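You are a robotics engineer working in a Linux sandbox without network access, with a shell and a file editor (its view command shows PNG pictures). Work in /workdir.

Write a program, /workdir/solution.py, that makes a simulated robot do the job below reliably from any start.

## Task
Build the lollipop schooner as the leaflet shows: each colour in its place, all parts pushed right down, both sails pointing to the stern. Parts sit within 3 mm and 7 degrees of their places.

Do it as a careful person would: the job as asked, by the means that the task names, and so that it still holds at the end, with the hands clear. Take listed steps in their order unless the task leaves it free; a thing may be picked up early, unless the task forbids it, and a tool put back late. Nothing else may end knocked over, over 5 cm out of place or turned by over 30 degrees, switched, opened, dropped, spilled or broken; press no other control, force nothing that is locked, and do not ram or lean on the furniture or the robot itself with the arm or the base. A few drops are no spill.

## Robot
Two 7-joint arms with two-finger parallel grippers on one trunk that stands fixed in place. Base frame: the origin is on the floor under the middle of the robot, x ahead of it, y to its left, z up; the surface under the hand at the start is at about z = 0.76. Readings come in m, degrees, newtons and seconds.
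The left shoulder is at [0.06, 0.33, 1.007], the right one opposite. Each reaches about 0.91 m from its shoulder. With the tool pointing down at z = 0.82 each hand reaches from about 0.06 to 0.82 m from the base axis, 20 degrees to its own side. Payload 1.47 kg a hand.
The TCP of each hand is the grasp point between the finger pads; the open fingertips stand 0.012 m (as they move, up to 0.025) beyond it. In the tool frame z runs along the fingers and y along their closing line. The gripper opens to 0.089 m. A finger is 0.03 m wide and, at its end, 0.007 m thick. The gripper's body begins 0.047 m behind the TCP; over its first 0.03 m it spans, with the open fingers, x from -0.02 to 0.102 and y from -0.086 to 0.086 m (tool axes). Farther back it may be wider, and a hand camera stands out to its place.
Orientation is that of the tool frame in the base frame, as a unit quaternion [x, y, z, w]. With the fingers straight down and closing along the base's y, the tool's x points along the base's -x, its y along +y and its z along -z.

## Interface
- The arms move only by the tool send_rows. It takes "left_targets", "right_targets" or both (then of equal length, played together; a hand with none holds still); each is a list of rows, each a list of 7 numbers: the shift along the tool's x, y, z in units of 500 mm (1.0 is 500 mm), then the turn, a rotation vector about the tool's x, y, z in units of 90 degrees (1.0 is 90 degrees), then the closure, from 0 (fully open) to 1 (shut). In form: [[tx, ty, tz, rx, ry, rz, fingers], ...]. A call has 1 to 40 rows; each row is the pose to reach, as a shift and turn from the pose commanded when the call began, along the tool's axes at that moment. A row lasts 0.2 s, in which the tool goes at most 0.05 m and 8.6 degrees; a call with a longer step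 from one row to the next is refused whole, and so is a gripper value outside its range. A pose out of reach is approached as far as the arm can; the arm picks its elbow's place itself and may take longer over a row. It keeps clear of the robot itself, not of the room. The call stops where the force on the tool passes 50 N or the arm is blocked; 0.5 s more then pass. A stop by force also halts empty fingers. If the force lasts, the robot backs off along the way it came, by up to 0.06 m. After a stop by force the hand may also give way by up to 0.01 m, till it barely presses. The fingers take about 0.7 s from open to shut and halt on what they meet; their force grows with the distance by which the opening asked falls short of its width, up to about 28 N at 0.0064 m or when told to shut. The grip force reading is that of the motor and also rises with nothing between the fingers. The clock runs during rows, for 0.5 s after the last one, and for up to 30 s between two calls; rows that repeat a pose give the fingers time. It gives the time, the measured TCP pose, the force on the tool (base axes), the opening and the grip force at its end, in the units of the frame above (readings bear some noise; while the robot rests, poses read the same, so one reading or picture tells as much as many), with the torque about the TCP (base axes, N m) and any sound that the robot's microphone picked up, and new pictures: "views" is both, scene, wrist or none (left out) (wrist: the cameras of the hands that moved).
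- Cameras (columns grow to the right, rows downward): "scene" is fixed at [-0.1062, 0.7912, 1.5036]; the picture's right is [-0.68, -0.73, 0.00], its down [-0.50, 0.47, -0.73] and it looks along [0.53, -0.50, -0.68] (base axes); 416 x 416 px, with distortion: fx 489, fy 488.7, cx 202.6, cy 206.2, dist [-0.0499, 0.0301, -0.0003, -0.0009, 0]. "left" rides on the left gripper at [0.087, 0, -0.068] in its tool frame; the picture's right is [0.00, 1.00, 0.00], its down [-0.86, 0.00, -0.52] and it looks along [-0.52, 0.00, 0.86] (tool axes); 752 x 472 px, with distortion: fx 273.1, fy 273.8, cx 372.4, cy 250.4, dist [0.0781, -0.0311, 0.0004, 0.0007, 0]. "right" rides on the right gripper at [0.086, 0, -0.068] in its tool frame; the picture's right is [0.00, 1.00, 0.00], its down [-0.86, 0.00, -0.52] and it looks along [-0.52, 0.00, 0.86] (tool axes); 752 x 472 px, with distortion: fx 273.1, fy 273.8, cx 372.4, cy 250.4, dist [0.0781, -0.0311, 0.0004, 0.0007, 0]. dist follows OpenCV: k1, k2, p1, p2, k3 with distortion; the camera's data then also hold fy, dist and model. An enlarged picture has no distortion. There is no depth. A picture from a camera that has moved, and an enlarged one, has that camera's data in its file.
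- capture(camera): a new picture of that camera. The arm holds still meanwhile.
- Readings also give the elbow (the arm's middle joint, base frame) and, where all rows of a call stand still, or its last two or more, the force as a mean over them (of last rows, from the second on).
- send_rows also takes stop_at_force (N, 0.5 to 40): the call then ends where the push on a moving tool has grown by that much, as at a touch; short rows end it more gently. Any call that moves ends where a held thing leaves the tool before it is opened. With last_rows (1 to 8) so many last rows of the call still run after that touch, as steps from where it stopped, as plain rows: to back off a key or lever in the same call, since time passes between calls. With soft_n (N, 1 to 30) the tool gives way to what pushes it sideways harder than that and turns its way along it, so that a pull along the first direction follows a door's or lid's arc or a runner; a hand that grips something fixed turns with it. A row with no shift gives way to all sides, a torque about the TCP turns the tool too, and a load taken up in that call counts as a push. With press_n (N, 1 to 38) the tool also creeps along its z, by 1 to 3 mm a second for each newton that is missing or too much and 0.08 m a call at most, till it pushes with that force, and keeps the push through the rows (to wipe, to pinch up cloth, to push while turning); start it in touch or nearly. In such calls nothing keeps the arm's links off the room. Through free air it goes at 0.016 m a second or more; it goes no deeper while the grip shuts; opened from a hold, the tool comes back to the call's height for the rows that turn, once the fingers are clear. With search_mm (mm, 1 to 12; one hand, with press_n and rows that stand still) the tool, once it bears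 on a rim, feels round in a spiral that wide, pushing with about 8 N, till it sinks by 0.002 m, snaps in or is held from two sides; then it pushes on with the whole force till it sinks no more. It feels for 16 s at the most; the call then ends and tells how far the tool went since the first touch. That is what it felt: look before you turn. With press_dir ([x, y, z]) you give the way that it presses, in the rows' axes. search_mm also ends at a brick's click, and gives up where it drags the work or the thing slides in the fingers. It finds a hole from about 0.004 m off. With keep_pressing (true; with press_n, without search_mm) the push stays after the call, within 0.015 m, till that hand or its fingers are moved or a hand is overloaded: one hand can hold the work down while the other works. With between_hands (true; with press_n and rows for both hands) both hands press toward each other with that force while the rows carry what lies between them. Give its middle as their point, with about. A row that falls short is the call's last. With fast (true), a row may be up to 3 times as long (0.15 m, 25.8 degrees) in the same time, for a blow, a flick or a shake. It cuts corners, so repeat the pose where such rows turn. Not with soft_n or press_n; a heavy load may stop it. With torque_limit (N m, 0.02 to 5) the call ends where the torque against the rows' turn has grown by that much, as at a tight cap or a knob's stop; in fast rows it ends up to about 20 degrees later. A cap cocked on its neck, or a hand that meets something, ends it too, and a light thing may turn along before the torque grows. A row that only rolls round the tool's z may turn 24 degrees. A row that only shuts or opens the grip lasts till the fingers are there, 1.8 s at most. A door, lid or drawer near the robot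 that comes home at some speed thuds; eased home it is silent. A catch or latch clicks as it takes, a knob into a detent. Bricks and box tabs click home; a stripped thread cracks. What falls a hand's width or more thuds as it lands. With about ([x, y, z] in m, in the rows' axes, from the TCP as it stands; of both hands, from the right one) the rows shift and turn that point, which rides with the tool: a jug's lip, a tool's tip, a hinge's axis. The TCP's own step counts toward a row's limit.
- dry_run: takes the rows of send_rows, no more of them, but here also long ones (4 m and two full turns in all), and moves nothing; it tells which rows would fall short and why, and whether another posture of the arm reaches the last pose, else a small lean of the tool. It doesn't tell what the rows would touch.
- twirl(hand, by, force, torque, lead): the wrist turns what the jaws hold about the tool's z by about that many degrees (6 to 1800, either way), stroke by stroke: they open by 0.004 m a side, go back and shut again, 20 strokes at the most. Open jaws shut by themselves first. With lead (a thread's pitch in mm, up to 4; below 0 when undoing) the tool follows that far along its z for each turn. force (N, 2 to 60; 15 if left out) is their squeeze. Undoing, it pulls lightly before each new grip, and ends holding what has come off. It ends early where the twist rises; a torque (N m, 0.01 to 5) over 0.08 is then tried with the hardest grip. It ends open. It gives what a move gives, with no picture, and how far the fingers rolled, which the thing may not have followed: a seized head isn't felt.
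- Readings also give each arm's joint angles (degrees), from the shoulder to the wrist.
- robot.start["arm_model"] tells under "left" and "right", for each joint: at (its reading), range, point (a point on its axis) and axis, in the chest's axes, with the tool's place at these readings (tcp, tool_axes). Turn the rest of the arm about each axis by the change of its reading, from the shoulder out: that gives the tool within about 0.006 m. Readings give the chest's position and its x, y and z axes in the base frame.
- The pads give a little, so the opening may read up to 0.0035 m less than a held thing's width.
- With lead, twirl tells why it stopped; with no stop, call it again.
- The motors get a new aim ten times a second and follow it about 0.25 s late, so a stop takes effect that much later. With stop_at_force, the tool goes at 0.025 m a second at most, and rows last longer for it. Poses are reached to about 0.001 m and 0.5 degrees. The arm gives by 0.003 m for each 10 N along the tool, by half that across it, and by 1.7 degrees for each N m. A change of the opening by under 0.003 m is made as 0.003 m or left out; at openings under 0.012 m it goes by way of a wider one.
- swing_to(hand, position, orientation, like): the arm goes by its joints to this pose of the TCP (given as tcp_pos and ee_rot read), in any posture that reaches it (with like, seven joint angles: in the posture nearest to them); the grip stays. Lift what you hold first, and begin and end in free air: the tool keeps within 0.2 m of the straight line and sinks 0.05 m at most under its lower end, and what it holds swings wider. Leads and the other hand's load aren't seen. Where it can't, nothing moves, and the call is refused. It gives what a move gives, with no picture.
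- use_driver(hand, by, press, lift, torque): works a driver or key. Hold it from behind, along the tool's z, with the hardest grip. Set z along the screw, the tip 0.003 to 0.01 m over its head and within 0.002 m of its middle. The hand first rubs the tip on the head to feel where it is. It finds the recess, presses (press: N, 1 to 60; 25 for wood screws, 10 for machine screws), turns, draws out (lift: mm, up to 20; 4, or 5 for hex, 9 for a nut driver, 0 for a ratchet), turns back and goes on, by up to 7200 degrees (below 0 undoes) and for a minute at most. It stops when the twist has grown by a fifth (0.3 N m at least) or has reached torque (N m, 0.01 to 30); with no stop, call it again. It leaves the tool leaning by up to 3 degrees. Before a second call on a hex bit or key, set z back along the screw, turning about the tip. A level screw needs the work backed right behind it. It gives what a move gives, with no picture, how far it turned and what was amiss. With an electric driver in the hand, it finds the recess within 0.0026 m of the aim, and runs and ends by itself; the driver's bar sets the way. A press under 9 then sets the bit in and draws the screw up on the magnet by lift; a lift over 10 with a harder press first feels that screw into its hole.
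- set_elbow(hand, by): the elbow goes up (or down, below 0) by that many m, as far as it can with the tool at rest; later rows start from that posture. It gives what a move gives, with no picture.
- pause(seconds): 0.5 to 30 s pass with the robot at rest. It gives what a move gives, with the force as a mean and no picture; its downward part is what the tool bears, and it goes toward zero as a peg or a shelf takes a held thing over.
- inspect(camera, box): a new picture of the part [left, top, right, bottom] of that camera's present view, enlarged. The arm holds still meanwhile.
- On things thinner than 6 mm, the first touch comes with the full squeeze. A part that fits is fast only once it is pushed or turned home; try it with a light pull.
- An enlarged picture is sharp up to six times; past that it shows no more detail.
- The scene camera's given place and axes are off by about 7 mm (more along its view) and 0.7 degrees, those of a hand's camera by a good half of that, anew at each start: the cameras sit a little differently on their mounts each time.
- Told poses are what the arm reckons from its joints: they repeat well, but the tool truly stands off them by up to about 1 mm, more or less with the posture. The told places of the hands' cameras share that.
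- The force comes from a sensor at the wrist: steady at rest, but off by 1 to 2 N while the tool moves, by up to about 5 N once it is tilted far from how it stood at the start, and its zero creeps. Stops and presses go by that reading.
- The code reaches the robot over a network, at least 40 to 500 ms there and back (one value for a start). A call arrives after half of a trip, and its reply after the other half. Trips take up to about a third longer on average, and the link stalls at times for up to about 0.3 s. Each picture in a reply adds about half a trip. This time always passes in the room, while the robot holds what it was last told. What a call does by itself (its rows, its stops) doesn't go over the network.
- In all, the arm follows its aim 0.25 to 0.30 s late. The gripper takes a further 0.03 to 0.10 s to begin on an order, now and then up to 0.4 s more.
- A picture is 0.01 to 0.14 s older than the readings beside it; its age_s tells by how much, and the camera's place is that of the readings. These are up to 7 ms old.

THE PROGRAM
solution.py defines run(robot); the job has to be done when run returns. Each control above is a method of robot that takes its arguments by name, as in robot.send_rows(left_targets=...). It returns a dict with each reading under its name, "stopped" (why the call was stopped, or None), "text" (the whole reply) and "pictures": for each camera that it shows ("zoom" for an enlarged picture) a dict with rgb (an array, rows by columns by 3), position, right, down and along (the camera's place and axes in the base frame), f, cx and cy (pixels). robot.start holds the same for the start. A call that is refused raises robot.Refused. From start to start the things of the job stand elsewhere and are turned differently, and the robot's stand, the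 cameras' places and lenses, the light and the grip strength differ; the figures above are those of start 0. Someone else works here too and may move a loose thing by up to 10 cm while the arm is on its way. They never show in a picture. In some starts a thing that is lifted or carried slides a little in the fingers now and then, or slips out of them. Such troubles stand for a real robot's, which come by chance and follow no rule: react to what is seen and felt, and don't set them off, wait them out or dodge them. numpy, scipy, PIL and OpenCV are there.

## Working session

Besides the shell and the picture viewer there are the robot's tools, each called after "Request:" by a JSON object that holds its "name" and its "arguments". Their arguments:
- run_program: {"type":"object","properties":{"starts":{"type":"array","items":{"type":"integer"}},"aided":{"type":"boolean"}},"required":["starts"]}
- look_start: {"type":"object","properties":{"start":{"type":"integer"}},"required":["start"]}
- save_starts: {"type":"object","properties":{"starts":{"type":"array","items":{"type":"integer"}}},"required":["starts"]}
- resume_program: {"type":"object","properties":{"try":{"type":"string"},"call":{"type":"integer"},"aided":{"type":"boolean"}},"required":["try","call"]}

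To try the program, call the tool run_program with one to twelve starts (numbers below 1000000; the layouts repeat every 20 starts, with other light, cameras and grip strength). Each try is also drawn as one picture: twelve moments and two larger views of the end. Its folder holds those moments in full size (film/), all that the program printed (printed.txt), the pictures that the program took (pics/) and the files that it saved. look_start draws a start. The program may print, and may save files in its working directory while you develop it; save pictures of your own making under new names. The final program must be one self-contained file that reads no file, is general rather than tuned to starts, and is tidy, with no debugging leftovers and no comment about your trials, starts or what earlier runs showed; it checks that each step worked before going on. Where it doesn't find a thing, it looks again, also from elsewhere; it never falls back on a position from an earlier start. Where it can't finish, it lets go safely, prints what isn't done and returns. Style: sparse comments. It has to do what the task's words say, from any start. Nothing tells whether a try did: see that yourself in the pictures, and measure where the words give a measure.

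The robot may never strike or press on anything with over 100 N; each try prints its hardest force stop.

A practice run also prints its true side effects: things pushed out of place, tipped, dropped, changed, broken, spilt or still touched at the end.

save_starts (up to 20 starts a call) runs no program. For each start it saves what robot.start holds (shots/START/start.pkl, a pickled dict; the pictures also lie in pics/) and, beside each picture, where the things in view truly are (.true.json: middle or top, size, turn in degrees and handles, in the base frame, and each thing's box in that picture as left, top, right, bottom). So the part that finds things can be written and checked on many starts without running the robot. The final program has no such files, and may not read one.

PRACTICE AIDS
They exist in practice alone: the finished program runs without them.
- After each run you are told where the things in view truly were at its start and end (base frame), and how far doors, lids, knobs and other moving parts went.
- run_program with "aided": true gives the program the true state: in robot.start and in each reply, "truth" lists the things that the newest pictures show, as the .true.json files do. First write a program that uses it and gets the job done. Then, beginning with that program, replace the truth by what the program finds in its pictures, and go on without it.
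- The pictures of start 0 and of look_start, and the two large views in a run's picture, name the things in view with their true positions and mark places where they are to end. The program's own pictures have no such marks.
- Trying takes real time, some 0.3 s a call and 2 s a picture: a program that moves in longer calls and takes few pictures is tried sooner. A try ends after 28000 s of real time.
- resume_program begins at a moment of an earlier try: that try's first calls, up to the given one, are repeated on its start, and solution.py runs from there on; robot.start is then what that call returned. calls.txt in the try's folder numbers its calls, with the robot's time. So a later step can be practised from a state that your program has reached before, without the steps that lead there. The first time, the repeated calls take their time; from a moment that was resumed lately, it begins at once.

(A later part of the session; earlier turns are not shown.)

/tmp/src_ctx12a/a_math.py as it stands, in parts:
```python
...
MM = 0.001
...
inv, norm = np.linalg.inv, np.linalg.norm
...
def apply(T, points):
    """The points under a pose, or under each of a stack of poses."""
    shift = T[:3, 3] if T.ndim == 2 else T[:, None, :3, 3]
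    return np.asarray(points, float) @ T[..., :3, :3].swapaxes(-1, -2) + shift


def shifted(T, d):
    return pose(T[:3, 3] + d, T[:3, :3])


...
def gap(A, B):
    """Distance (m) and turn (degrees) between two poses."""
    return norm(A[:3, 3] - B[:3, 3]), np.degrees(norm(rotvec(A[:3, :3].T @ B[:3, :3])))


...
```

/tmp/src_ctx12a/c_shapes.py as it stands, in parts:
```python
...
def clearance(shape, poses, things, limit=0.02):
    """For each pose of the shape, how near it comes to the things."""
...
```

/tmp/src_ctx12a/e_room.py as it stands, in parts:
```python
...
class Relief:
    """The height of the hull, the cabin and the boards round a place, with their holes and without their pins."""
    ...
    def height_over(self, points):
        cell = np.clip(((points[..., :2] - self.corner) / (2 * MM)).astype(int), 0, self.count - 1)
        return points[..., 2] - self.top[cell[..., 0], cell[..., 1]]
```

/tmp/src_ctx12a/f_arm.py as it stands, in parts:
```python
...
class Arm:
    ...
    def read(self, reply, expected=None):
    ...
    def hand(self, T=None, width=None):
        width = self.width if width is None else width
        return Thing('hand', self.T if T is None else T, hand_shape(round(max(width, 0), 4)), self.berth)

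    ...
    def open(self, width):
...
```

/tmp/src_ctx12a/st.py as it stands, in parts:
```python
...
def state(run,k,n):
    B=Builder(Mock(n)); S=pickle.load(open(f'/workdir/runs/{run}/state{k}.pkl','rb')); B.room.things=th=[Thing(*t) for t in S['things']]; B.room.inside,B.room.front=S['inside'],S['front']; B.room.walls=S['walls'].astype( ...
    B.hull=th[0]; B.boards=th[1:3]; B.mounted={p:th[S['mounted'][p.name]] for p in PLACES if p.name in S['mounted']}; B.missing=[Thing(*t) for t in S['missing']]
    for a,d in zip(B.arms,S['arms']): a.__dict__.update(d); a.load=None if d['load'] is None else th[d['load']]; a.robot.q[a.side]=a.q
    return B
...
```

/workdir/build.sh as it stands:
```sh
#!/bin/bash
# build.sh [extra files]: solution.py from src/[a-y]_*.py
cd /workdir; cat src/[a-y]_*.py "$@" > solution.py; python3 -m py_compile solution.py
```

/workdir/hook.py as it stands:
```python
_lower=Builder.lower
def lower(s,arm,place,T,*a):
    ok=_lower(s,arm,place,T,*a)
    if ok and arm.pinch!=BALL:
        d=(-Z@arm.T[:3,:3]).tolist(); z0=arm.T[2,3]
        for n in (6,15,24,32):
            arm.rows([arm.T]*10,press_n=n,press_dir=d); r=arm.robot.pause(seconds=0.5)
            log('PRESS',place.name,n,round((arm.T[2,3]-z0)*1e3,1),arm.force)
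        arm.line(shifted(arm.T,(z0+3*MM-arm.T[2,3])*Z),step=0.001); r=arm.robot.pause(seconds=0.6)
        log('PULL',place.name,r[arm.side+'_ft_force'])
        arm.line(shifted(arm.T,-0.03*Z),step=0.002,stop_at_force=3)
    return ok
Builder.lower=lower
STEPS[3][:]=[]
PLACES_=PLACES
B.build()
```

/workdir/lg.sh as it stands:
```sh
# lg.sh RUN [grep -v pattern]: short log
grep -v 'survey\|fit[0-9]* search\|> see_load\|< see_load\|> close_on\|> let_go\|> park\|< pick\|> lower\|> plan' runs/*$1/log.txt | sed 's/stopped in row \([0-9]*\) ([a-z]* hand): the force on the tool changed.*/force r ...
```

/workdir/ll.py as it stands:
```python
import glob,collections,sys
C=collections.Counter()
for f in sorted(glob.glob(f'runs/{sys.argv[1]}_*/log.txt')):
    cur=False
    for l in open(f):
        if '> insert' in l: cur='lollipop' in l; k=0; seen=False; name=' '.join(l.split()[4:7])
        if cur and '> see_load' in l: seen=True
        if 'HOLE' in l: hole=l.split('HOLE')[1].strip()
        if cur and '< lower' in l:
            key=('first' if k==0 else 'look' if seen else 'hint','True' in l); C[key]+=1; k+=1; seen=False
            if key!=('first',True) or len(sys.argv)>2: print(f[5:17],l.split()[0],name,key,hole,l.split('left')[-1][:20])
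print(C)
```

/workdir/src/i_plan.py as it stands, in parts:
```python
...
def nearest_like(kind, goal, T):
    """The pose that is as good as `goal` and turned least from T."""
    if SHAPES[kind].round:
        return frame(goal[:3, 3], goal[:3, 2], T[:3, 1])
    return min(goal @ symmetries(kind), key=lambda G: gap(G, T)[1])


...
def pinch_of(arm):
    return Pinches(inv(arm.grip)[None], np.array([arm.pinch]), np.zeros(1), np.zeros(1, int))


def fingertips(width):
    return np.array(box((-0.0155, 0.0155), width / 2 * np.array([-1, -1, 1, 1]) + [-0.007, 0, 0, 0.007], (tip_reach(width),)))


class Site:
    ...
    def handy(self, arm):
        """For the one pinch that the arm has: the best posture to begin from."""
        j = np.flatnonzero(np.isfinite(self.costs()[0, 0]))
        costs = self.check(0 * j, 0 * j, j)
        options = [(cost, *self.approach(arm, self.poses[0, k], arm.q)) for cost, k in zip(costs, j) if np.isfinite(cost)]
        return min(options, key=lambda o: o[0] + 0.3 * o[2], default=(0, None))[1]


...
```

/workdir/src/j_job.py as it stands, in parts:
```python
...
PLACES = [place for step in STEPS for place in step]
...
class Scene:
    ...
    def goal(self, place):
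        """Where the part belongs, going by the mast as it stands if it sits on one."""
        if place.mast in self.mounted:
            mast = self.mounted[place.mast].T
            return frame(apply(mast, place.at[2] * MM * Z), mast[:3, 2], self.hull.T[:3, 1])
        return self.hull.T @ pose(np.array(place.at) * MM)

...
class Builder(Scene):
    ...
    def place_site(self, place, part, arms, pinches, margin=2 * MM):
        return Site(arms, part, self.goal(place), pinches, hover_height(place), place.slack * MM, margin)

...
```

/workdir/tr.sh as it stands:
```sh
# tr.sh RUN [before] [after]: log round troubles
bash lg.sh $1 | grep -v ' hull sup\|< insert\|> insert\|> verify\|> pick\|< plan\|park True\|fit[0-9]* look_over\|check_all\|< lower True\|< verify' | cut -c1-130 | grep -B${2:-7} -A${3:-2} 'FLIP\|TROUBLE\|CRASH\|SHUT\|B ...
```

Request:
{"name": "run_program", "arguments": {"starts": [146], "aided": true}}

```text
start 146: the program ran to its end; ended at 1043 s after 499 calls; force stops 0; side effects: none; picture: runs/051_start146/film.png
truly, at the start (base frame, m): boat hull middle [0.454, 0.104, 0.789], turned -173.0 degrees; mast middle [0.38, 0.364, 0.867], turned -86.0 degrees; red sail middle [0.531, 0.287, 0.817], turned -86.0 degrees; yellow pennant middle [0.423, 0.371, 0.779], turned 81.0 degrees; mast middle [0.385, 0.29, 0.867], turned -86.0 degrees; white sail middle [0.465, 0.292, 0.817], turned -86.0 degrees; blue pennant middle [0.407, 0.468, 0.779], turned 76.0 degrees; red lollipop middle [0.493, -0.161, 0.782], turned 178.0 degrees; teal lollipop middle [0.496, -0.244, 0.782], turned -164.0 degrees; teal lollipop middle [0.574, -0.356, 0.782], turned 161.0 degrees; red lollipop middle [0.536, -0.294, 0.811],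 turned -90.0 degrees; white cabin middle [0.346, -0.367, 0.786], turned -22.0 degrees; small lifebuoy middle [0.37, -0.169, 0.775], turned 61.0 degrees; red rudder middle [0.575, -0.264, 0.775], turned 138.0 degrees; side plate middle [0.43, 0.79, 0.77], turned -90.0 degrees; lollipop board middle [0.462, -0.265, 0.785], turned -90.0 degrees
truly, at the end (base frame, m): boat hull middle [0.454, 0.103, 0.789], turned -172.0 degrees; mast middle [0.428, -0.003, 0.768], turned 60.0 degrees; red sail middle [0.478, -0.001, 0.785], turned -120.0 degrees; yellow pennant middle [0.53, -0.12, 0.77], turned -79.0 degrees; mast middle [0.481, 0.107, 0.881], turned -26.0 degrees; white sail middle [0.523, 0.114, 0.904], turned -171.0 degrees; blue pennant middle [0.499, 0.114, 0.969], turned -160.0 degrees; red lollipop middle [0.509, -0.158, 0.778], turned -177.0 degrees; teal lollipop middle [0.519, -0.238, 0.782], turned -160.0 degrees; teal lollipop middle [0.645, -0.357, 0.773], turned -23.0 degrees; red lollipop middle [0.568, -0.282, 0.811], turned -86.0 degrees; white cabin middle [0.537, 0.114, 0.827], turned 8.0 degrees; small lifebuoy middle [0.537, 0.114, 0.842], turned -173.0 degrees; red rudder middle [0.602, 0.125, 0.799], turned -163.0 degrees; rigging board middle [0.452, 0.349, 0.782], turned -86.0 degrees; schooner leaflet middle [0.722, 0.029, 0.893], turned -90.0 degrees
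Trouble: the lifebuoy is not where it was.
Trouble: the mainsail does not sit right.
Trouble: no hold on the yellow pennant.
Trouble: the fore pennant does not sit right.
Trouble: the fore pennant does not sit right.
CAP
calls 499 time 1042 real 1485 cpu 85
```

```bash
cd /workdir; rm hook.py; grep "PRESS\|PULL\|SOUND\|TROUBLE\|< verify" runs/051_start146/log.txt | cut -c1-140
```

```text
  72   158     PRESS rudder 6 -1.4 [-0.3  0.4  5.3]
  74   163     PRESS rudder 15 -2.0 [-2.3  2.5 15. ]
  76   167     PRESS rudder 24 -2.8 [-6.9  4.9 23.4]
  78   171     PRESS rudder 32 -6.9 [-6.   5.1 29.9]
  80   176     PULL rudder [-0.3, 2.3, 15.9]
  87   187   < verify None high 0.5 aside 1.0 twist 0.2 lean 0.4 cpu 1
 116   246     PRESS cabin 6 -0.1 [-0.7 -0.9  5. ]
 118   250     PRESS cabin 15 -0.5 [-5.4 -5.9 15.1]
 120   255     PRESS cabin 24 -2.3 [-7.2 -8.5 23.1]
 122   259     PRESS cabin 32 -14.1 [ -6.8 -10.6  31.5]
 124   265     PULL cabin [1.8, -1.5, 8.9]
 129   270   < verify None high 0.9 aside 1.0 twist 0.1 lean 0.7 cpu 0
 138   288     TROUBLE the lifebuoy is not where it was
 184   382     PRESS lifebuoy 6 0.1 [-1.2  0.4  5.6]
 186   386     PRESS lifebuoy 15 0.0 [-5.7  2.1 14.3]
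 188   390     PRESS lifebuoy 24 -1.3 [-9.2  3.5 24.5]
 190   395     PRESS lifebuoy 32 -1.7 [-12.6   5.1  32.1]
 192   398     PULL lifebuoy [-6.7, 2.2, 23.0]
 197   404   < verify None high 0.2 aside 1.6 twist 0.2 lean 0.1 cpu 0
 223   461     PRESS main mast 6 0.0 [-0.7  0.4  4.6]
 225   465     PRESS main mast 15 0.0 [-2.8  1.2 13.7]
 227   469     PRESS main mast 24 -8.7 [-5.4  0.9 22.7]
 229   474     PRESS main mast 32 -8.7 [-7.9  2.3 31.8]
 231   479     PULL main mast [-2.4, -0.6, 13.6]
 236   484   < verify None high 0.2 aside 0.1 twist 0.0 lean 0.0 cpu 1
 258   529     PRESS foremast 6 -0.2 [-1.9  0.9  5.6]
 260   533     PRESS foremast 15 -0.4 [-2.7  1.1 13.8]
 262   538     PRESS foremast 24 -2.4 [-4.4  3.3 24.6]
 264   542     PRESS foremast 32 -2.7 [-6.4  4.1 32. ]
 266   546     PULL foremast [-4.1, 2.2, 21.1]
 271   551   < verify None high 0.1 aside 0.7 twist 0.0 lean 0.1 cpu 0
 293   602     PRESS mainsail 6 0.0 [-0.7 -0.1  5.5]
 295   607     PRESS mainsail 15 -2.1 [ 0.4  1.  14.3]
 297   611     PRESS mainsail 24 -5.0 [ 0.9  1.5 23.2]
 299   615     PRESS mainsail 32 -10.0 [-0.9  3.4 31.9]
 301   620     PULL mainsail [2.5, 1.2, 11.5]
 312   638     TROUBLE the mainsail does not sit right
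 322   658   PRESS mainsail 6 -0.2 [-0.8 -0.6  6.2]
 324   663   PRESS mainsail 15 -2.3 [-0.3  0.6 14.4]
 326   667   PRESS mainsail 24 -4.6 [-1.9  1.4 23.6]
 328   671   PRESS mainsail 32 -18.7 [-1.9  1.4 29.5]
 330   678   PULL mainsail [3.0, -0.3, -0.5]
 337   692   < verify None high 0.6 aside 0.5 twist 1.5 lean 1.2 cpu 1
 359   739     PRESS foresail 6 -0.1 [-0.1  0.1  6.1]
 361   743     PRESS foresail 15 -2.8 [ 2.6  1.8 14.4]
 363   747     PRESS foresail 24 -6.0 [ 4.9  3.6 23.2]
 365   752     PRESS foresail 32 -10.5 [ 2.6  4.8 32. ]
 367   757     PULL foresail [5.7, 1.2, 9.4]
 373   765   < verify None high 0.5 aside 0.3 twist 3.5 lean 0.8 cpu 1
 395   809     PRESS main pennant 6 -0.1 [-0.2 -0.8  5.6]
 397   814     PRESS main pennant 15 -0.4 [ 0.  -0.8 14.2]
 399   818     PRESS main pennant 24 -23.2 [ 0.  -0.4 15.5]
 401   822     PRESS main pennant 32 -55.4 [-2.   1.4 23.1]
 404   838     PULL main pennant [0.2, -0.7, -1.4]
 409   846   < verify None high -0.9 aside 0.6 twist 0.6 lean 4.2 cpu 0
 419   868     TROUBLE no hold on the yellow pennant
 452   932     PRESS fore pennant 6 -0.3 [-0.3 -0.8  5.5]
 454   937     PRESS fore pennant 15 -1.0 [-0.2 -0.8 14.1]
 456   941     PRESS fore pennant 24 -5.1 [-0.3 -0.9 23.5]
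 458   945     PRESS fore pennant 32 -34.0 [-0.3 -1.  18.3]
 460   955     PULL fore pennant [0.1, -0.9, -1.2]
 469   971     TROUBLE the fore pennant does not sit right
 478   991   PRESS fore pennant 6 -0.1 [-0.2  0.2  5.3]
 480   996   PRESS fore pennant 15 -0.5 [-0.2  0.1 15.5]
 482  1000   PRESS fore pennant 24 -21.8 [-0.2  0.1 16.4]
 484  1004   PRESS fore pennant 32 -53.1 [-0.5 -3.1 21.2]
 487  1019   PULL fore pennant [-0.2, 0.1, -0.1]
 489  1025     SOUND heard: thud
 499  1042     TROUBLE the fore pennant does not sit right
```

View /workdir/runs/051_start146/film.png

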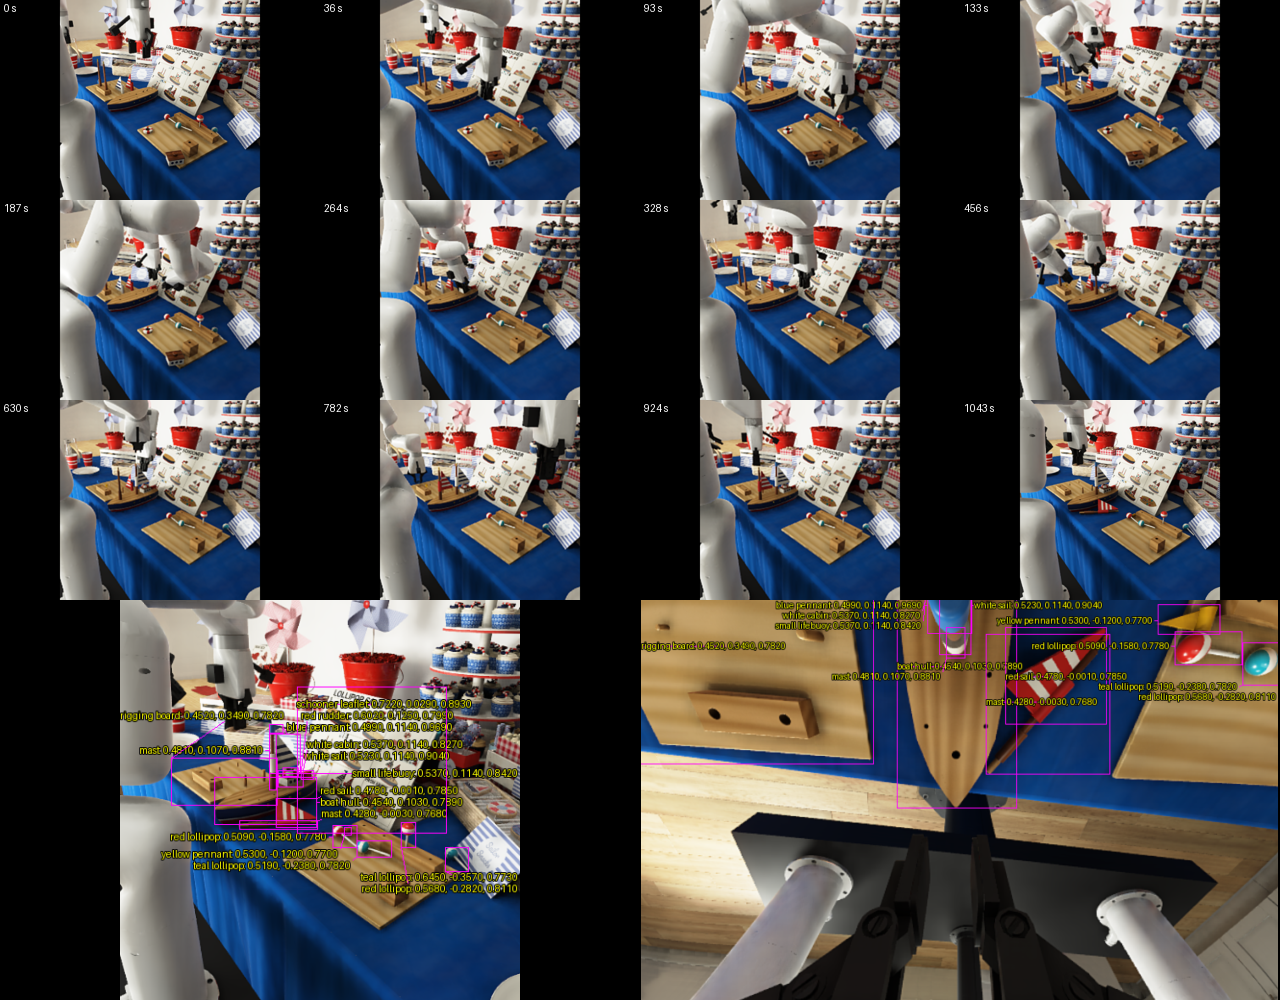

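```bash
cd /workdir; ls hook.py 2>/dev/null; ./build.sh src/zdev.py; cp -r src /tmp/src_ctx12b
```

```text
(no output)
```

Request:
{"name": "run_program", "arguments": {"starts": [162,164,167,169,170,171,174,176,177,163], "aided": true}}

```text
start 162: the program ran to its end; ended at 807 s after 456 calls; force stops 0; side effects: none; picture: runs/052_start162/film.png
truly, at the start (base frame, m): boat hull middle [0.497, 0.251, 0.789], turned -102.0 degrees; mast middle [0.418, 0.584, 0.867], turned -89.0 degrees; red sail middle [0.565, 0.5, 0.817], turned -89.0 degrees; yellow pennant middle [0.442, 0.453, 0.779], turned 44.0 degrees; mast middle [0.42, 0.509, 0.867], turned -89.0 degrees; white sail middle [0.5, 0.508, 0.817], turned -89.0 degrees; blue pennant middle [0.449, 0.585, 0.779], turned 101.0 degrees; red lollipop middle [0.618, 0.041, 0.782], turned -174.0 degrees; teal lollipop middle [0.548, -0.026, 0.782], turned 7.0 degrees; teal lollipop middle [0.558, -0.181, 0.782], turned -143.0 degrees; red lollipop middle [0.621, -0.117, 0.79], turned 167.0 degrees; white cabin middle [0.379, 0.036, 0.783], turned 94.0 degrees; small lifebuoy middle [0.421, -0.083, 0.775], turned 166.0 degrees; red rudder middle [0.509, 0.058, 0.774], turned 4.0 degrees; lollipop board middle [0.512, -0.065, 0.785], turned -90.0 degrees; rigging board middle [0.489, 0.565, 0.782], turned -89.0 degrees
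truly, at the end (base frame, m): boat hull middle [0.497, 0.251, 0.789], turned -102.0 degrees; mast middle [0.481, 0.176, 0.881], turned -157.0 degrees; red sail middle [0.486, 0.208, 0.904], turned -99.0 degrees; yellow pennant middle [0.484, 0.194, 0.97], turned -103.0 degrees; mast middle [0.502, 0.277, 0.881], turned -110.0 degrees; white sail middle [0.511, 0.318, 0.903], turned -102.0 degrees; blue pennant middle [0.506, 0.295, 0.97], turned -103.0 degrees; red lollipop middle [0.456, 0.212, 0.825], turned 116.0 degrees; teal lollipop middle [0.466, 0.259, 0.825], turned 160.0 degrees; teal lollipop middle [0.519, 0.2, 0.825], turned -151.0 degrees; red lollipop middle [0.529, 0.246, 0.825], turned 140.0 degrees; white cabin middle [0.514, 0.331, 0.827], turned -102.0 degrees; small lifebuoy middle [0.513, 0.331, 0.842], turned -102.0 degrees; red rudder middle [0.528, 0.397, 0.799], turned -102.0 degrees; side plate middle [0.48, -0.49, 0.77], turned -90.0 degrees; rigging board middle [0.489, 0.565, 0.782], turned -89.0 degrees
Trouble: the blue pennant is not where it was.
The schooner is built.
calls 456 time 807 real 1329 cpu 126

start 164: the program ran to its end; ended at 944 s after 448 calls; force stops 0; side effects: none; picture: runs/052_start164/film.png
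truly, at the start (base frame, m): boat hull middle [0.476, 0.263, 0.789], turned -92.0 degrees; mast middle [0.392, 0.585, 0.867], turned -90.0 degrees; red sail middle [0.537, 0.497, 0.817], turned -90.0 degrees; yellow pennant middle [0.456, 0.607, 0.779], turned -81.0 degrees; mast middle [0.392, 0.51, 0.867], turned -90.0 degrees; white sail middle [0.472, 0.507, 0.817], turned -90.0 degrees; blue pennant middle [0.423, 0.672, 0.779], turned -147.0 degrees; red lollipop middle [0.499, 0.039, 0.782], turned -25.0 degrees; teal lollipop middle [0.568, -0.033, 0.79], turned 12.0 degrees; teal lollipop middle [0.57, -0.199, 0.773], turned -48.0 degrees; red lollipop middle [0.488, -0.127, 0.782], turned 164.0 degrees; white cabin middle [0.367, 0.057, 0.786], turned -128.0 degrees; small lifebuoy middle [0.368, -0.171, 0.775], turned -27.0 degrees; red rudder middle [0.475, -0.175, 0.775], turned -89.0 degrees; rigging board middle [0.462, 0.565, 0.782], turned -90.0 degrees; lollipop board middle [0.462, -0.065, 0.785], turned -90.0 degrees
truly, at the end (base frame, m): boat hull middle [0.476, 0.263, 0.789], turned -92.0 degrees; mast middle [0.474, 0.188, 0.881], turned -142.0 degrees; red sail middle [0.475, 0.22, 0.904], turned -92.0 degrees; yellow pennant middle [0.474, 0.206, 0.97], turned -92.0 degrees; mast middle [0.477, 0.29, 0.881], turned -127.0 degrees; white sail middle [0.479, 0.333, 0.903], turned -92.0 degrees; blue pennant middle [0.478, 0.309, 0.97], turned -92.0 degrees; red lollipop middle [0.508, 0.266, 0.825], turned -56.0 degrees; teal lollipop middle [0.507, 0.217, 0.825], turned -12.0 degrees; teal lollipop middle [0.442, 0.268, 0.825], turned 130.0 degrees; red lollipop middle [0.441, 0.219, 0.825], turned 157.0 degrees; white cabin middle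 [0.478, 0.346, 0.827], turned -92.0 degrees; small lifebuoy middle [0.478, 0.346, 0.842], turned 88.0 degrees; red rudder middle [0.48, 0.413, 0.799], turned -92.0 degrees; rigging board middle [0.461, 0.565, 0.782], turned -90.0 degrees; side plate middle [0.43, -0.49, 0.77], turned -90.0 degrees
Trouble: the red lollipop is not where it was.
The schooner is built.
calls 448 time 944 real 1409 cpu 128

start 167: the program ran to its end; ended at 768 s after 403 calls; force stops 0; side effects: none; picture: runs/052_start167/film.png
truly, at the start (base frame, m): boat hull middle [0.427, 0.098, 0.789], turned -112.0 degrees; mast middle [0.392, 0.435, 0.867], turned -90.0 degrees; red sail middle [0.537, 0.347, 0.817], turned -90.0 degrees; yellow pennant middle [0.335, 0.497, 0.779], turned -51.0 degrees; mast middle [0.392, 0.36, 0.867], turned -90.0 degrees; white sail middle [0.472, 0.357, 0.817], turned -90.0 degrees; blue pennant middle [0.479, 0.529, 0.779], turned -141.0 degrees; red lollipop middle [0.577, -0.121, 0.79], turned -157.0 degrees; teal lollipop middle [0.571, -0.249, 0.79], turned 74.0 degrees; teal lollipop middle [0.486, -0.355, 0.778], turned 91.0 degrees; red lollipop middle [0.437, -0.292, 0.778], turned -136.0 degrees; white cabin middle [0.348, -0.204, 0.786], turned 60.0 degrees; small lifebuoy middle [0.466, -0.11, 0.775], turned -31.0 degrees; red rudder middle [0.404, -0.13, 0.775], turned 18.0 degrees; rigging board middle [0.462, 0.415, 0.782], turned -90.0 degrees; striped menu card middle [0.694, 0.456, 0.802], turned -55.0 degrees
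truly, at the end (base frame, m): boat hull middle [0.427, 0.098, 0.789], turned -112.0 degrees; mast middle [0.437, 0.122, 0.881], turned -120.0 degrees; red sail middle [0.411, 0.057, 0.904], turned -112.0 degrees; yellow pennant middle [0.405, 0.044, 0.97], turned -111.0 degrees; mast middle [0.399, 0.028, 0.881], turned -135.0 degrees; white sail middle [0.453, 0.162, 0.904], turned -112.0 degrees; blue pennant middle [0.444, 0.139, 0.97], turned -112.0 degrees; red lollipop middle [0.459, 0.09, 0.825], turned 149.0 degrees; teal lollipop middle [0.441, 0.045, 0.825], turned 8.0 degrees; teal lollipop middle [0.397, 0.114, 0.825], turned 83.0 degrees; red lollipop middle [0.379, 0.069, 0.825], turned -157.0 degrees; white cabin middle [0.458, 0.175, 0.827], turned 68.0 degrees; small lifebuoy middle [0.458, 0.175, 0.842], turned 68.0 degrees; red rudder middle [0.482, 0.238, 0.799], turned -111.0 degrees; side plate middle [0.43, -0.64, 0.77], turned -90.0 degrees; rigging board middle [0.462, 0.415, 0.782], turned -90.0 degrees
The schooner is built.
calls 403 time 768 real 1185 cpu 113

start 169: the program ran to its end; ended at 845 s after 471 calls; force stops 0; side effects: none; picture: runs/052_start169/film.png
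truly, at the start (base frame, m): boat hull middle [0.443, 0.09, 0.789], turned -92.0 degrees; mast middle [0.381, 0.413, 0.867], turned -87.0 degrees; red sail middle [0.53, 0.332, 0.817], turned -87.0 degrees; yellow pennant middle [0.389, 0.52, 0.779], turned 0.0 degrees; mast middle [0.384, 0.338, 0.867], turned -87.0 degrees; white sail middle [0.464, 0.339, 0.817], turned -87.0 degrees; blue pennant middle [0.37, 0.476, 0.779], turned -50.0 degrees; red lollipop middle [0.605, -0.079, 0.769], turned -158.0 degrees; teal lollipop middle [0.536, -0.186, 0.811], turned -90.0 degrees; teal lollipop middle [0.491, -0.293, 0.782], turned -5.0 degrees; red lollipop middle [0.537, -0.245, 0.811], turned -90.0 degrees; white cabin middle [0.371, -0.113, 0.786], turned -105.0 degrees; small lifebuoy middle [0.336, -0.317, 0.773], turned -17.0 degrees; red rudder middle [0.552, -0.365, 0.771], turned -101.0 degrees; rigging board middle [0.452, 0.396, 0.782], turned -87.0 degrees; lollipop board middle [0.462, -0.215, 0.785], turned -90.0 degrees
truly, at the end (base frame, m): boat hull middle [0.438, 0.087, 0.789], turned -95.0 degrees; mast middle [0.44, 0.114, 0.881], turned -131.0 degrees; red sail middle [0.435, 0.045, 0.904], turned -96.0 degrees; yellow pennant middle [0.434, 0.031, 0.97], turned -96.0 degrees; mast middle [0.432, 0.012, 0.881], turned -130.0 degrees; white sail middle [0.443, 0.156, 0.904], turned -95.0 degrees; blue pennant middle [0.441, 0.133, 0.97], turned -94.0 degrees; red lollipop middle [0.4, 0.045, 0.825], turned -78.0 degrees; teal lollipop middle [0.467, 0.039, 0.825], turned -173.0 degrees; teal lollipop middle [0.405, 0.093, 0.825], turned 100.0 degrees; red lollipop middle [0.472, 0.087, 0.825], turned 151.0 degrees; white cabin middle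 [0.445, 0.17, 0.827], turned -95.0 degrees; small lifebuoy middle [0.445, 0.17, 0.842], turned 176.0 degrees; red rudder middle [0.45, 0.236, 0.799], turned -93.0 degrees; side plate middle [0.43, -0.64, 0.77], turned -90.0 degrees; wrapped whale biscuit middle [0.648, 0.647, 0.813], turned -54.0 degrees
Trouble: the left arm was stopped on its way.
Trouble: no hold on the red lollipop.
Trouble: no hold on the red lollipop.
The schooner is built.
calls 471 time 845 real 1405 cpu 159

start 170: the program ran to its end; ended at 729 s after 422 calls; force stops 0; side effects: none; picture: runs/052_start170/film.png
truly, at the start (base frame, m): boat hull middle [0.494, 0.238, 0.789], turned -92.0 degrees; mast middle [0.423, 0.577, 0.867], turned -89.0 degrees; red sail middle [0.57, 0.493, 0.817], turned -89.0 degrees; yellow pennant middle [0.502, 0.683, 0.779], turned 46.0 degrees; mast middle [0.425, 0.502, 0.867], turned -89.0 degrees; white sail middle [0.505, 0.501, 0.817], turned -89.0 degrees; blue pennant middle [0.403, 0.678, 0.779], turned -92.0 degrees; red lollipop middle [0.673, 0.02, 0.769], turned -125.0 degrees; teal lollipop middle [0.663, -0.064, 0.773], turned -24.0 degrees; teal lollipop middle [0.493, -0.183, 0.779], turned -39.0 degrees; red lollipop middle [0.486, -0.22, 0.774], turned -84.0 degrees; white cabin middle [0.406, -0.183, 0.786], turned 130.0 degrees; small lifebuoy middle [0.384, -0.058, 0.772], turned 114.0 degrees; red rudder middle [0.49, -0.228, 0.766], turned 153.0 degrees; lollipop board middle [0.512, -0.065, 0.785], turned -90.0 degrees; rigging board middle [0.494, 0.558, 0.782], turned -89.0 degrees
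truly, at the end (base frame, m): boat hull middle [0.494, 0.238, 0.789], turned -92.0 degrees; mast middle [0.491, 0.163, 0.881], turned -143.0 degrees; red sail middle [0.492, 0.196, 0.904], turned -92.0 degrees; yellow pennant middle [0.491, 0.181, 0.97], turned -92.0 degrees; mast middle [0.495, 0.265, 0.881], turned -128.0 degrees; white sail middle [0.497, 0.308, 0.904], turned -93.0 degrees; blue pennant middle [0.496, 0.284, 0.969], turned -92.0 degrees; red lollipop middle [0.46, 0.194, 0.825], turned 5.0 degrees; teal lollipop middle [0.524, 0.192, 0.825], turned 33.0 degrees; teal lollipop middle [0.462, 0.244, 0.825], turned -148.0 degrees; red lollipop middle [0.526, 0.241, 0.825], turned -55.0 degrees; white cabin middle [0.497, 0.321, 0.827], turned -92.0 degrees; small lifebuoy middle [0.497, 0.321, 0.842], turned -3.0 degrees; red rudder middle [0.5, 0.388, 0.799], turned -93.0 degrees; side plate middle [0.48, -0.49, 0.77], turned -90.0 degrees; rigging board middle [0.493, 0.558, 0.782], turned -89.0 degrees
Trouble: the red lollipop is not where it was.
The schooner is built.
calls 422 time 729 real 1173 cpu 120

start 171: the program ran to its end; ended at 971 s after 479 calls; force stops 0; side effects: none; picture: runs/052_start171/film.png
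truly, at the start (base frame, m): boat hull middle [0.51, 0.115, 0.789], turned -136.0 degrees; mast middle [0.432, 0.449, 0.867], turned -90.0 degrees; red sail middle [0.577, 0.363, 0.817], turned -90.0 degrees; yellow pennant middle [0.556, 0.541, 0.779], turned 80.0 degrees; mast middle [0.432, 0.374, 0.867], turned -90.0 degrees; white sail middle [0.512, 0.373, 0.817], turned -90.0 degrees; blue pennant middle [0.557, 0.478, 0.779], turned -90.0 degrees; red lollipop middle [0.609, -0.121, 0.782], turned 172.0 degrees; teal lollipop middle [0.576, -0.183, 0.811], turned -93.0 degrees; teal lollipop middle [0.52, -0.342, 0.782], turned -120.0 degrees; red lollipop middle [0.528, -0.23, 0.782], turned 21.0 degrees; white cabin middle [0.459, -0.096, 0.786], turned 48.0 degrees; small lifebuoy middle [0.394, -0.342, 0.774], turned 67.0 degrees; red rudder middle [0.392, -0.211, 0.775], turned 143.0 degrees; lollipop board middle [0.501, -0.208, 0.785], turned -93.0 degrees; rigging board middle [0.502, 0.43, 0.782], turned -90.0 degrees
truly, at the end (base frame, m): boat hull middle [0.51, 0.115, 0.789], turned -136.0 degrees; mast middle [0.456, 0.062, 0.881], turned -121.0 degrees; red sail middle [0.479, 0.085, 0.904], turned -135.0 degrees; yellow pennant middle [0.469, 0.074, 0.97], turned -136.0 degrees; mast middle [0.53, 0.134, 0.881], turned -128.0 degrees; white sail middle [0.56, 0.164, 0.904], turned -136.0 degrees; blue pennant middle [0.543, 0.147, 0.97], turned -135.0 degrees; red lollipop middle [0.536, 0.094, 0.825], turned 177.0 degrees; teal lollipop middle [0.502, 0.06, 0.825], turned 119.0 degrees; teal lollipop middle [0.49, 0.141, 0.825], turned 61.0 degrees; red lollipop middle [0.454, 0.107, 0.825], turned 12.0 degrees; white cabin middle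 [0.57, 0.173, 0.827], turned 44.0 degrees; small lifebuoy middle [0.57, 0.174, 0.842], turned 44.0 degrees; red rudder middle [0.617, 0.22, 0.799], turned -136.0 degrees; rigging board middle [0.502, 0.43, 0.782], turned -90.0 degrees; side plate middle [0.48, -0.64, 0.77], turned -90.0 degrees
Trouble: no way to hold the lifebuoy for its place.
The schooner is built.
calls 479 time 971 real 1440 cpu 143

start 174: the program ran to its end; ended at 774 s after 411 calls; force stops 0; side effects: none; picture: runs/052_start174/film.png
truly, at the start (base frame, m): boat hull middle [0.422, 0.255, 0.789], turned 102.0 degrees; mast middle [0.372, 0.612, 0.867], turned -90.0 degrees; red sail middle [0.517, 0.525, 0.817], turned -90.0 degrees; yellow pennant middle [0.465, 0.676, 0.779], turned -152.0 degrees; mast middle [0.372, 0.537, 0.867], turned -90.0 degrees; white sail middle [0.452, 0.535, 0.817], turned -90.0 degrees; blue pennant middle [0.39, 0.688, 0.779], turned -169.0 degrees; red lollipop middle [0.558, 0.044, 0.782], turned 25.0 degrees; teal lollipop middle [0.53, -0.041, 0.811], turned -91.0 degrees; teal lollipop middle [0.564, -0.158, 0.778], turned -2.0 degrees; red lollipop middle [0.633, -0.08, 0.769], turned -93.0 degrees; white cabin middle [0.469, -0.095, 0.786], turned -175.0 degrees; small lifebuoy middle [0.384, -0.057, 0.775], turned -64.0 degrees; red rudder middle [0.37, -0.151, 0.775], turned 23.0 degrees; rigging board middle [0.442, 0.592, 0.782], turned -90.0 degrees; lollipop board middle [0.456, -0.069, 0.785], turned -91.0 degrees
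truly, at the end (base frame, m): boat hull middle [0.422, 0.255, 0.789], turned 102.0 degrees; mast middle [0.405, 0.329, 0.881], turned -118.0 degrees; red sail middle [0.412, 0.297, 0.904], turned 103.0 degrees; yellow pennant middle [0.41, 0.311, 0.97], turned 104.0 degrees; mast middle [0.427, 0.229, 0.881], turned -127.0 degrees; white sail middle [0.436, 0.188, 0.904], turned 102.0 degrees; blue pennant middle [0.432, 0.211, 0.969], turned 103.0 degrees; red lollipop middle [0.445, 0.306, 0.825], turned -40.0 degrees; teal lollipop middle [0.38, 0.292, 0.825], turned 62.0 degrees; teal lollipop middle [0.455, 0.259, 0.825], turned -64.0 degrees; red lollipop middle [0.39, 0.244, 0.825], turned 14.0 degrees; white cabin middle [0.44, 0.174, 0.827], turned -78.0 degrees; small lifebuoy middle [0.44, 0.174, 0.842], turned 13.0 degrees; red rudder middle [0.454, 0.109, 0.799], turned 103.0 degrees; side plate middle [0.43, -0.49, 0.77], turned -90.0 degrees; rigging board middle [0.442, 0.592, 0.782], turned -90.0 degrees
Trouble: no hold on the rudder.
The schooner is built.
calls 411 time 774 real 1194 cpu 100

start 176: the program ran to its end; ended at 890 s after 463 calls; force stops 0; side effects: none; picture: runs/052_start176/film.png
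truly, at the start (base frame, m): boat hull middle [0.348, 0.055, 0.789], turned -99.0 degrees; mast middle [0.342, 0.385, 0.867], turned -90.0 degrees; red sail middle [0.487, 0.297, 0.817], turned -90.0 degrees; yellow pennant middle [0.274, 0.254, 0.765], turned 92.0 degrees; mast middle [0.342, 0.31, 0.867], turned -90.0 degrees; white sail middle [0.422, 0.307, 0.817], turned -90.0 degrees; blue pennant middle [0.419, 0.4, 0.779], turned -86.0 degrees; red lollipop middle [0.481, -0.206, 0.811], turned -94.0 degrees; teal lollipop middle [0.475, -0.267, 0.811], turned -94.0 degrees; teal lollipop middle [0.454, -0.493, 0.769], turned -148.0 degrees; red lollipop middle [0.472, -0.326, 0.811], turned -94.0 degrees; white cabin middle [0.391, -0.337, 0.786], turned -143.0 degrees; small lifebuoy middle [0.417, -0.182, 0.775], turned 110.0 degrees; red rudder middle [0.425, -0.244, 0.775], turned 137.0 degrees; lollipop board middle [0.399, -0.291, 0.785], turned -94.0 degrees; rigging board middle [0.412, 0.365, 0.782], turned -90.0 degrees
truly, at the end (base frame, m): boat hull middle [0.348, 0.055, 0.789], turned -99.0 degrees; mast middle [0.337, -0.019, 0.881], turned -155.0 degrees; red sail middle [0.342, 0.013, 0.904], turned -99.0 degrees; yellow pennant middle [0.34, -0.001, 0.97], turned -100.0 degrees; mast middle [0.352, 0.081, 0.881], turned -117.0 degrees; white sail middle [0.359, 0.123, 0.904], turned -99.0 degrees; blue pennant middle [0.356, 0.099, 0.97], turned -99.0 degrees; red lollipop middle [0.309, 0.014, 0.825], turned -25.0 degrees; teal lollipop middle [0.374, 0.005, 0.825], turned -58.0 degrees; teal lollipop middle [0.315, 0.063, 0.825], turned 142.0 degrees; red lollipop middle [0.381, 0.053, 0.825], turned 174.0 degrees; white cabin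 middle [0.361, 0.137, 0.827], turned 81.0 degrees; small lifebuoy middle [0.361, 0.137, 0.842], turned 81.0 degrees; red rudder middle [0.372, 0.203, 0.799], turned -100.0 degrees; rigging board middle [0.412, 0.365, 0.782], turned -90.0 degrees; wrapped whale biscuit middle [0.598, 0.597, 0.813], turned -54.0 degrees
The schooner is built.
calls 463 time 890 real 1494 cpu 186

start 177: the program ran to its end; ended at 665 s after 402 calls; force stops 0; side effects: none; picture: runs/052_start177/film.png
truly, at the start (base frame, m): boat hull middle [0.49, 0.1, 0.789], turned -44.0 degrees; mast middle [0.421, 0.422, 0.867], turned -88.0 degrees; red sail middle [0.568, 0.339, 0.817], turned -88.0 degrees; yellow pennant middle [0.552, 0.431, 0.779], turned -11.0 degrees; mast middle [0.423, 0.347, 0.867], turned -88.0 degrees; white sail middle [0.503, 0.347, 0.817], turned -88.0 degrees; blue pennant middle [0.411, 0.507, 0.779], turned 114.0 degrees; red lollipop middle [0.557, -0.108, 0.782], turned 145.0 degrees; teal lollipop middle [0.532, -0.154, 0.782], turned 14.0 degrees; teal lollipop middle [0.492, -0.459, 0.769], turned -30.0 degrees; red lollipop middle [0.575, -0.243, 0.811], turned -93.0 degrees; white cabin middle [0.477, -0.131, 0.786], turned -99.0 degrees; small lifebuoy middle [0.51, -0.287, 0.775], turned -130.0 degrees; red rudder middle [0.445, -0.235, 0.775], turned -89.0 degrees; rigging board middle [0.491, 0.405, 0.782], turned -88.0 degrees; lollipop board middle [0.502, -0.21, 0.785], turned -93.0 degrees
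truly, at the end (base frame, m): boat hull middle [0.49, 0.1, 0.789], turned -44.0 degrees; mast middle [0.544, 0.049, 0.881], turned -122.0 degrees; red sail middle [0.52, 0.071, 0.904], turned -43.0 degrees; yellow pennant middle [0.53, 0.062, 0.97], turned -43.0 degrees; mast middle [0.47, 0.119, 0.881], turned -122.0 degrees; white sail middle [0.439, 0.148, 0.903], turned -43.0 degrees; blue pennant middle [0.456, 0.131, 0.97], turned -41.0 degrees; red lollipop middle [0.499, 0.046, 0.825], turned 79.0 degrees; teal lollipop middle [0.465, 0.079, 0.825], turned 75.0 degrees; teal lollipop middle [0.544, 0.093, 0.825], turned -2.0 degrees; red lollipop middle [0.51, 0.126, 0.825], turned 110.0 degrees; white cabin middle [0.429, 0.157, 0.827], turned -44.0 degrees; small lifebuoy middle [0.429, 0.157, 0.842], turned -43.0 degrees; red rudder middle [0.381, 0.204, 0.799], turned -44.0 degrees; side plate middle [0.48, -0.64, 0.77], turned -90.0 degrees; rigging board middle [0.491, 0.404, 0.782], turned -88.0 degrees
The schooner is built.
calls 402 time 665 real 1085 cpu 100

start 163: the program ran to its end; ended at 1063 s after 549 calls; force stops 0; side effects: none; picture: runs/052_start163/film.png
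truly, at the start (base frame, m): boat hull middle [0.514, 0.2, 0.789], turned -95.0 degrees; mast middle [0.385, 0.534, 0.867], turned -92.0 degrees; red sail middle [0.527, 0.44, 0.817], turned -92.0 degrees; yellow pennant middle [0.46, 0.664, 0.765], turned 0.0 degrees; mast middle [0.382, 0.459, 0.867], turned -92.0 degrees; white sail middle [0.462, 0.453, 0.817], turned -92.0 degrees; blue pennant middle [0.479, 0.604, 0.779], turned -24.0 degrees; red lollipop middle [0.492, 0.062, 0.773], turned 51.0 degrees; teal lollipop middle [0.617, -0.105, 0.769], turned -38.0 degrees; teal lollipop middle [0.497, -0.209, 0.782], turned 4.0 degrees; red lollipop middle [0.562, -0.125, 0.791], turned 85.0 degrees; white cabin middle [0.366, -0.007, 0.786], turned -136.0 degrees; small lifebuoy middle [0.367, -0.214, 0.775], turned 69.0 degrees; red rudder middle [0.468, -0.057, 0.775], turned -32.0 degrees; lollipop board middle [0.462, -0.115, 0.785], turned -90.0 degrees; rigging board middle [0.455, 0.511, 0.782], turned -92.0 degrees
truly, at the end (base frame, m): boat hull middle [0.514, 0.2, 0.789], turned -95.0 degrees; mast middle [0.516, 0.227, 0.881], turned -128.0 degrees; red sail middle [0.51, 0.155, 0.904], turned -95.0 degrees; yellow pennant middle [0.508, 0.14, 0.97], turned -93.0 degrees; mast middle [0.507, 0.123, 0.881], turned -127.0 degrees; white sail middle [0.519, 0.269, 0.903], turned -95.0 degrees; blue pennant middle [0.518, 0.246, 0.97], turned -95.0 degrees; red lollipop middle [0.476, 0.159, 0.825], turned 127.0 degrees; teal lollipop middle [0.543, 0.153, 0.825], turned 39.0 degrees; teal lollipop middle [0.481, 0.205, 0.825], turned 109.0 degrees; red lollipop middle [0.547, 0.2, 0.825], turned 115.0 degrees; white cabin middle [0.52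, 0.282, 0.827], turned -95.0 degrees; small lifebuoy middle [0.52, 0.283, 0.842], turned 175.0 degrees; red rudder middle [0.526, 0.349, 0.799], turned -95.0 degrees; rigging board middle [0.454, 0.511, 0.782], turned -92.0 degrees; side plate middle [0.43, -0.54, 0.77], turned -90.0 degrees
Trouble: the rudder is not where it was.
The schooner is built.
calls 549 time 1063 real 1530 cpu 177
```

```bash
cd /workdir; python3 ll.py 052 | cut -c1-120; bash tr.sh 052_start169 6 1 | cut -c1-125
```

```text
Counter({('first', True): 40})
 93 177 fit14 verify cabin sup 0.81/362 moved[0.2 0.3 0. ] 0.2deg err[-0.8 -0.1 -0. ] tilt 0/0
 93 177 > mount lifebuoy lifebuoy left cost 3.2 w40 tilts [12, 15] at[ 1.4 -1.4 -18.8]
 99 189 fit15 look_again lifebuoy sup 0.80/260 moved[-0.5 -1. -0.6] 0.8deg err[-0.5 -0.2 -0.1] tilt 157/24
 101 193 < close_on True width 39.1
 104 200 STOP swing_to stopped (left hand): the held thing left the tool
 104 200 SOUND heard: thud
 104 200 TROUBLE the left arm was stopped on its way
 104 200 > recover 
--
 276 485 HOLE [ 0. -0. 0.] [(151, 69), (0, 39), (96, 37)]
 282 494 fit45 verify teal lollipop sup 0.75/449 moved[-0.9 0.1 -0.4] 0.1deg err[-0.5 0.8 0.4] tilt 0/0
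 282 494 > mount red lollipop fore starboard lollipop right cost 3.1 w26 tilts [26, 60] at[21.5 -0. 2. ]
 288 509 fit46 look_again red lollipop sup 0.82/213 moved[ 1.4 -0. -0.1] 1.1deg err[0.4 1.1 0.7] tilt 79/80
 289 513 STOP send_rows force row 13
 290 514 < close_on False width 31.5
 290 514 TROUBLE no hold on the red lollipop
 290 514 > locate red lollipop
 290 514 > look_over [605.4 -77.9 785. ] 0.125 0
 303 533 > mount red lollipop fore starboard lollipop right cost 4.5 w26 tilts [19, 63] at[-12.5 -7.4 16. ]
 306 540 fit49 look_again red lollipop sup 0.83/260 moved[0.2 0.1 0. ] 1.3deg err[-0.3 0.9 -0. ] tilt 79/80
 307 543 STOP send_rows force row 12
 308 545 < close_on False width 31.5
 308 545 TROUBLE no hold on the red lollipop
 308 545 > locate red lollipop
--
 346 605 > mount white sail mainsail left cost 0.6 w3 tilts [16, 15] at[-41.1 0. 46.2]
 346 605 noroute right
 346 605 noroute right
 346 605 noroute right
 346 605 noroute right
 346 605 noroute right
 348 636 REFUSED swing_to it found no way there; nothing moved
 350 637 REFUSED swing_to it found no way there; nothing moved
 351 637 REFUSED swing_to it found no way there; nothing moved
 352 639 < park False cpu 28
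```

```bash
cd /workdir; bash lg.sh 052_start171 | awk '/> mount lifebuoy/{f=1} /TROUBLE/{if(f){print; exit}} f' | grep -v "hull sup\|park" | cut -c1-125; bash tr.sh 052_start174 7 1 | cut -c1-125
```

```text
 96 193 > mount lifebuoy lifebuoy right cost 3.5 w40 tilts [9, 30] at[ 0. 1.5 20.7]
 96 193 > pick lifebuoy right cost 3.5 w40 tilts [9, 30] at[ 0. 1.5 20.7]
 100 203 fit15 look_again lifebuoy sup 0.82/260 moved[-0.6 0.9 0.5] 0.7deg err[-0.7 0.2 0.2] tilt 28/29
 102 209 < close_on True width 38.1
 106 218 > insert right lifebuoy 
 110 224 fit16 see_load lifebuoy sup 0.79/459 moved[0.4 0.2 0.7] 1.1deg err[ 0.8 0.1 -0.1] tilt 1/1
 111 226 < insert False 
 112 228 > insert right lifebuoy 
 114 228 fit17 see_load lifebuoy sup 0.79/459 moved[-0.1 -0.1 -0.2] 0.0deg err[0.6 0.3 0.2] tilt 0/1
 115 231 < insert False 
 116 233 > insert right lifebuoy 
 118 233 fit18 see_load lifebuoy sup 0.78/457 moved[-0. 0. -0.] 0.1deg err[0.4 0.4 0.6] tilt 0/1
 119 236 < insert False 
 120 237 > insert right lifebuoy 
 122 237 fit19 see_load lifebuoy sup 0.78/459 moved[-0. -0. -0.1] 0.1deg err[ 0.8 -0.6 0.7] tilt 0/0
 123 241 < insert False 
 124 242 > insert right lifebuoy 
 126 242 fit20 see_load lifebuoy sup 0.78/464 moved[ 0. -0. 0.] 0.2deg err[ 0.6 -0.3 0.7] tilt 0/0
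 127 245 < insert False 
 127 245 TROUBLE no way to hold the lifebuoy for its place
 30 43 > mount rudder rudder left cost 4.6 w38 tilts [54, 30] at[ -6. -19.9 26.4]
 35 73 fit6 look_again rudder sup 0.75/234 moved[-1. -0.4 -0. ] 0.5deg err[-1. -1.2 -0.2] tilt 84/84
 36 76 STOP send_rows force row 10
 37 78 < close_on False width 48.1
 37 78 TROUBLE no hold on the rudder
 37 78 > locate rudder
```

```bash
cd /workdir; export OMP_NUM_THREADS=1 OPENBLAS_NUM_THREADS=1; ./build.sh; cat > /tmp/t3.py <<'E'
exec(open('/workdir/src/st.py').read())
def probe(run,k,n,name):
    B=state(run,k,n); arm=[a for a in B.arms if a.load][0]; part=arm.load; place=[p for p in PLACES if p.name==name][0]
    site=B.place_site(place,part,[arm],pinch_of(arm),MM); print('handy',site.handy(arm) is not None)
    T=nearest_like(part.kind,B.goal(place),part.T)@inv(arm.grip); relief=Relief(B.room,site.things,T[:3,3],0.08)
    print(gap(arm.T,T),arm.width,arm.pinch)
    for l in range(7):
        P=shifted(T,l*MM*Z); print(l,round(relief.height_over(apply(P,fingertips(arm.pinch))).min()*1e3,1),[(t.kind,round(c*1e3,1)) for t in site.things if (c:=clearance(arm.hand().shape,P[None],[t])[0])<0.003])
probe('052_start171',127,11,'lifebuoy')
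E
python3 /tmp/t3.py; python3 ov.py 052_start169 46 49 2>/dev/null; ls -t v | head -2; grep -n "def clearance" -A22 src/c_shapes.py
```

```text
handy True
(np.float64(0.043917891849996615), np.float64(0.34095480793287297)) 0.0381 0.04
0 0.3 [('cabin', np.float64(0.0))]
1 1.3 [('cabin', np.float64(0.0))]
2 2.3 [('cabin', np.float64(0.6))]
3 3.3 [('cabin', np.float64(1.6))]
4 4.3 [('cabin', np.float64(2.6))]
5 5.3 []
6 6.3 []
a.jpg
a.png
283:def clearance(shape, poses, things, limit=0.02):
284-    """For each pose of the shape, how near it comes to the things."""
285-    best, middles = np.full(len(poses), limit), apply(poses, [shape.middle])[:, 0]
286-    for thing in things:
287-        reach = limit * thing.berth
288-        k = np.flatnonzero(norm(middles - thing.middle, axis=1) < shape.radius + thing.shape.radius + reach)
289-        for solid, points in ((thing.shape, shape.corners), (shape, thing.shape.cloud)):
290-            k = k[best[k] > 0]
291-            if len(k):
292-                D = inv(thing.T) @ poses[k]
293-                gaps = solid.distance(apply(D if points is shape.corners else inv(D), points), reach)
294-                best[k] = np.minimum(best[k], gaps.min(1) / thing.berth)
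295-    return best
```

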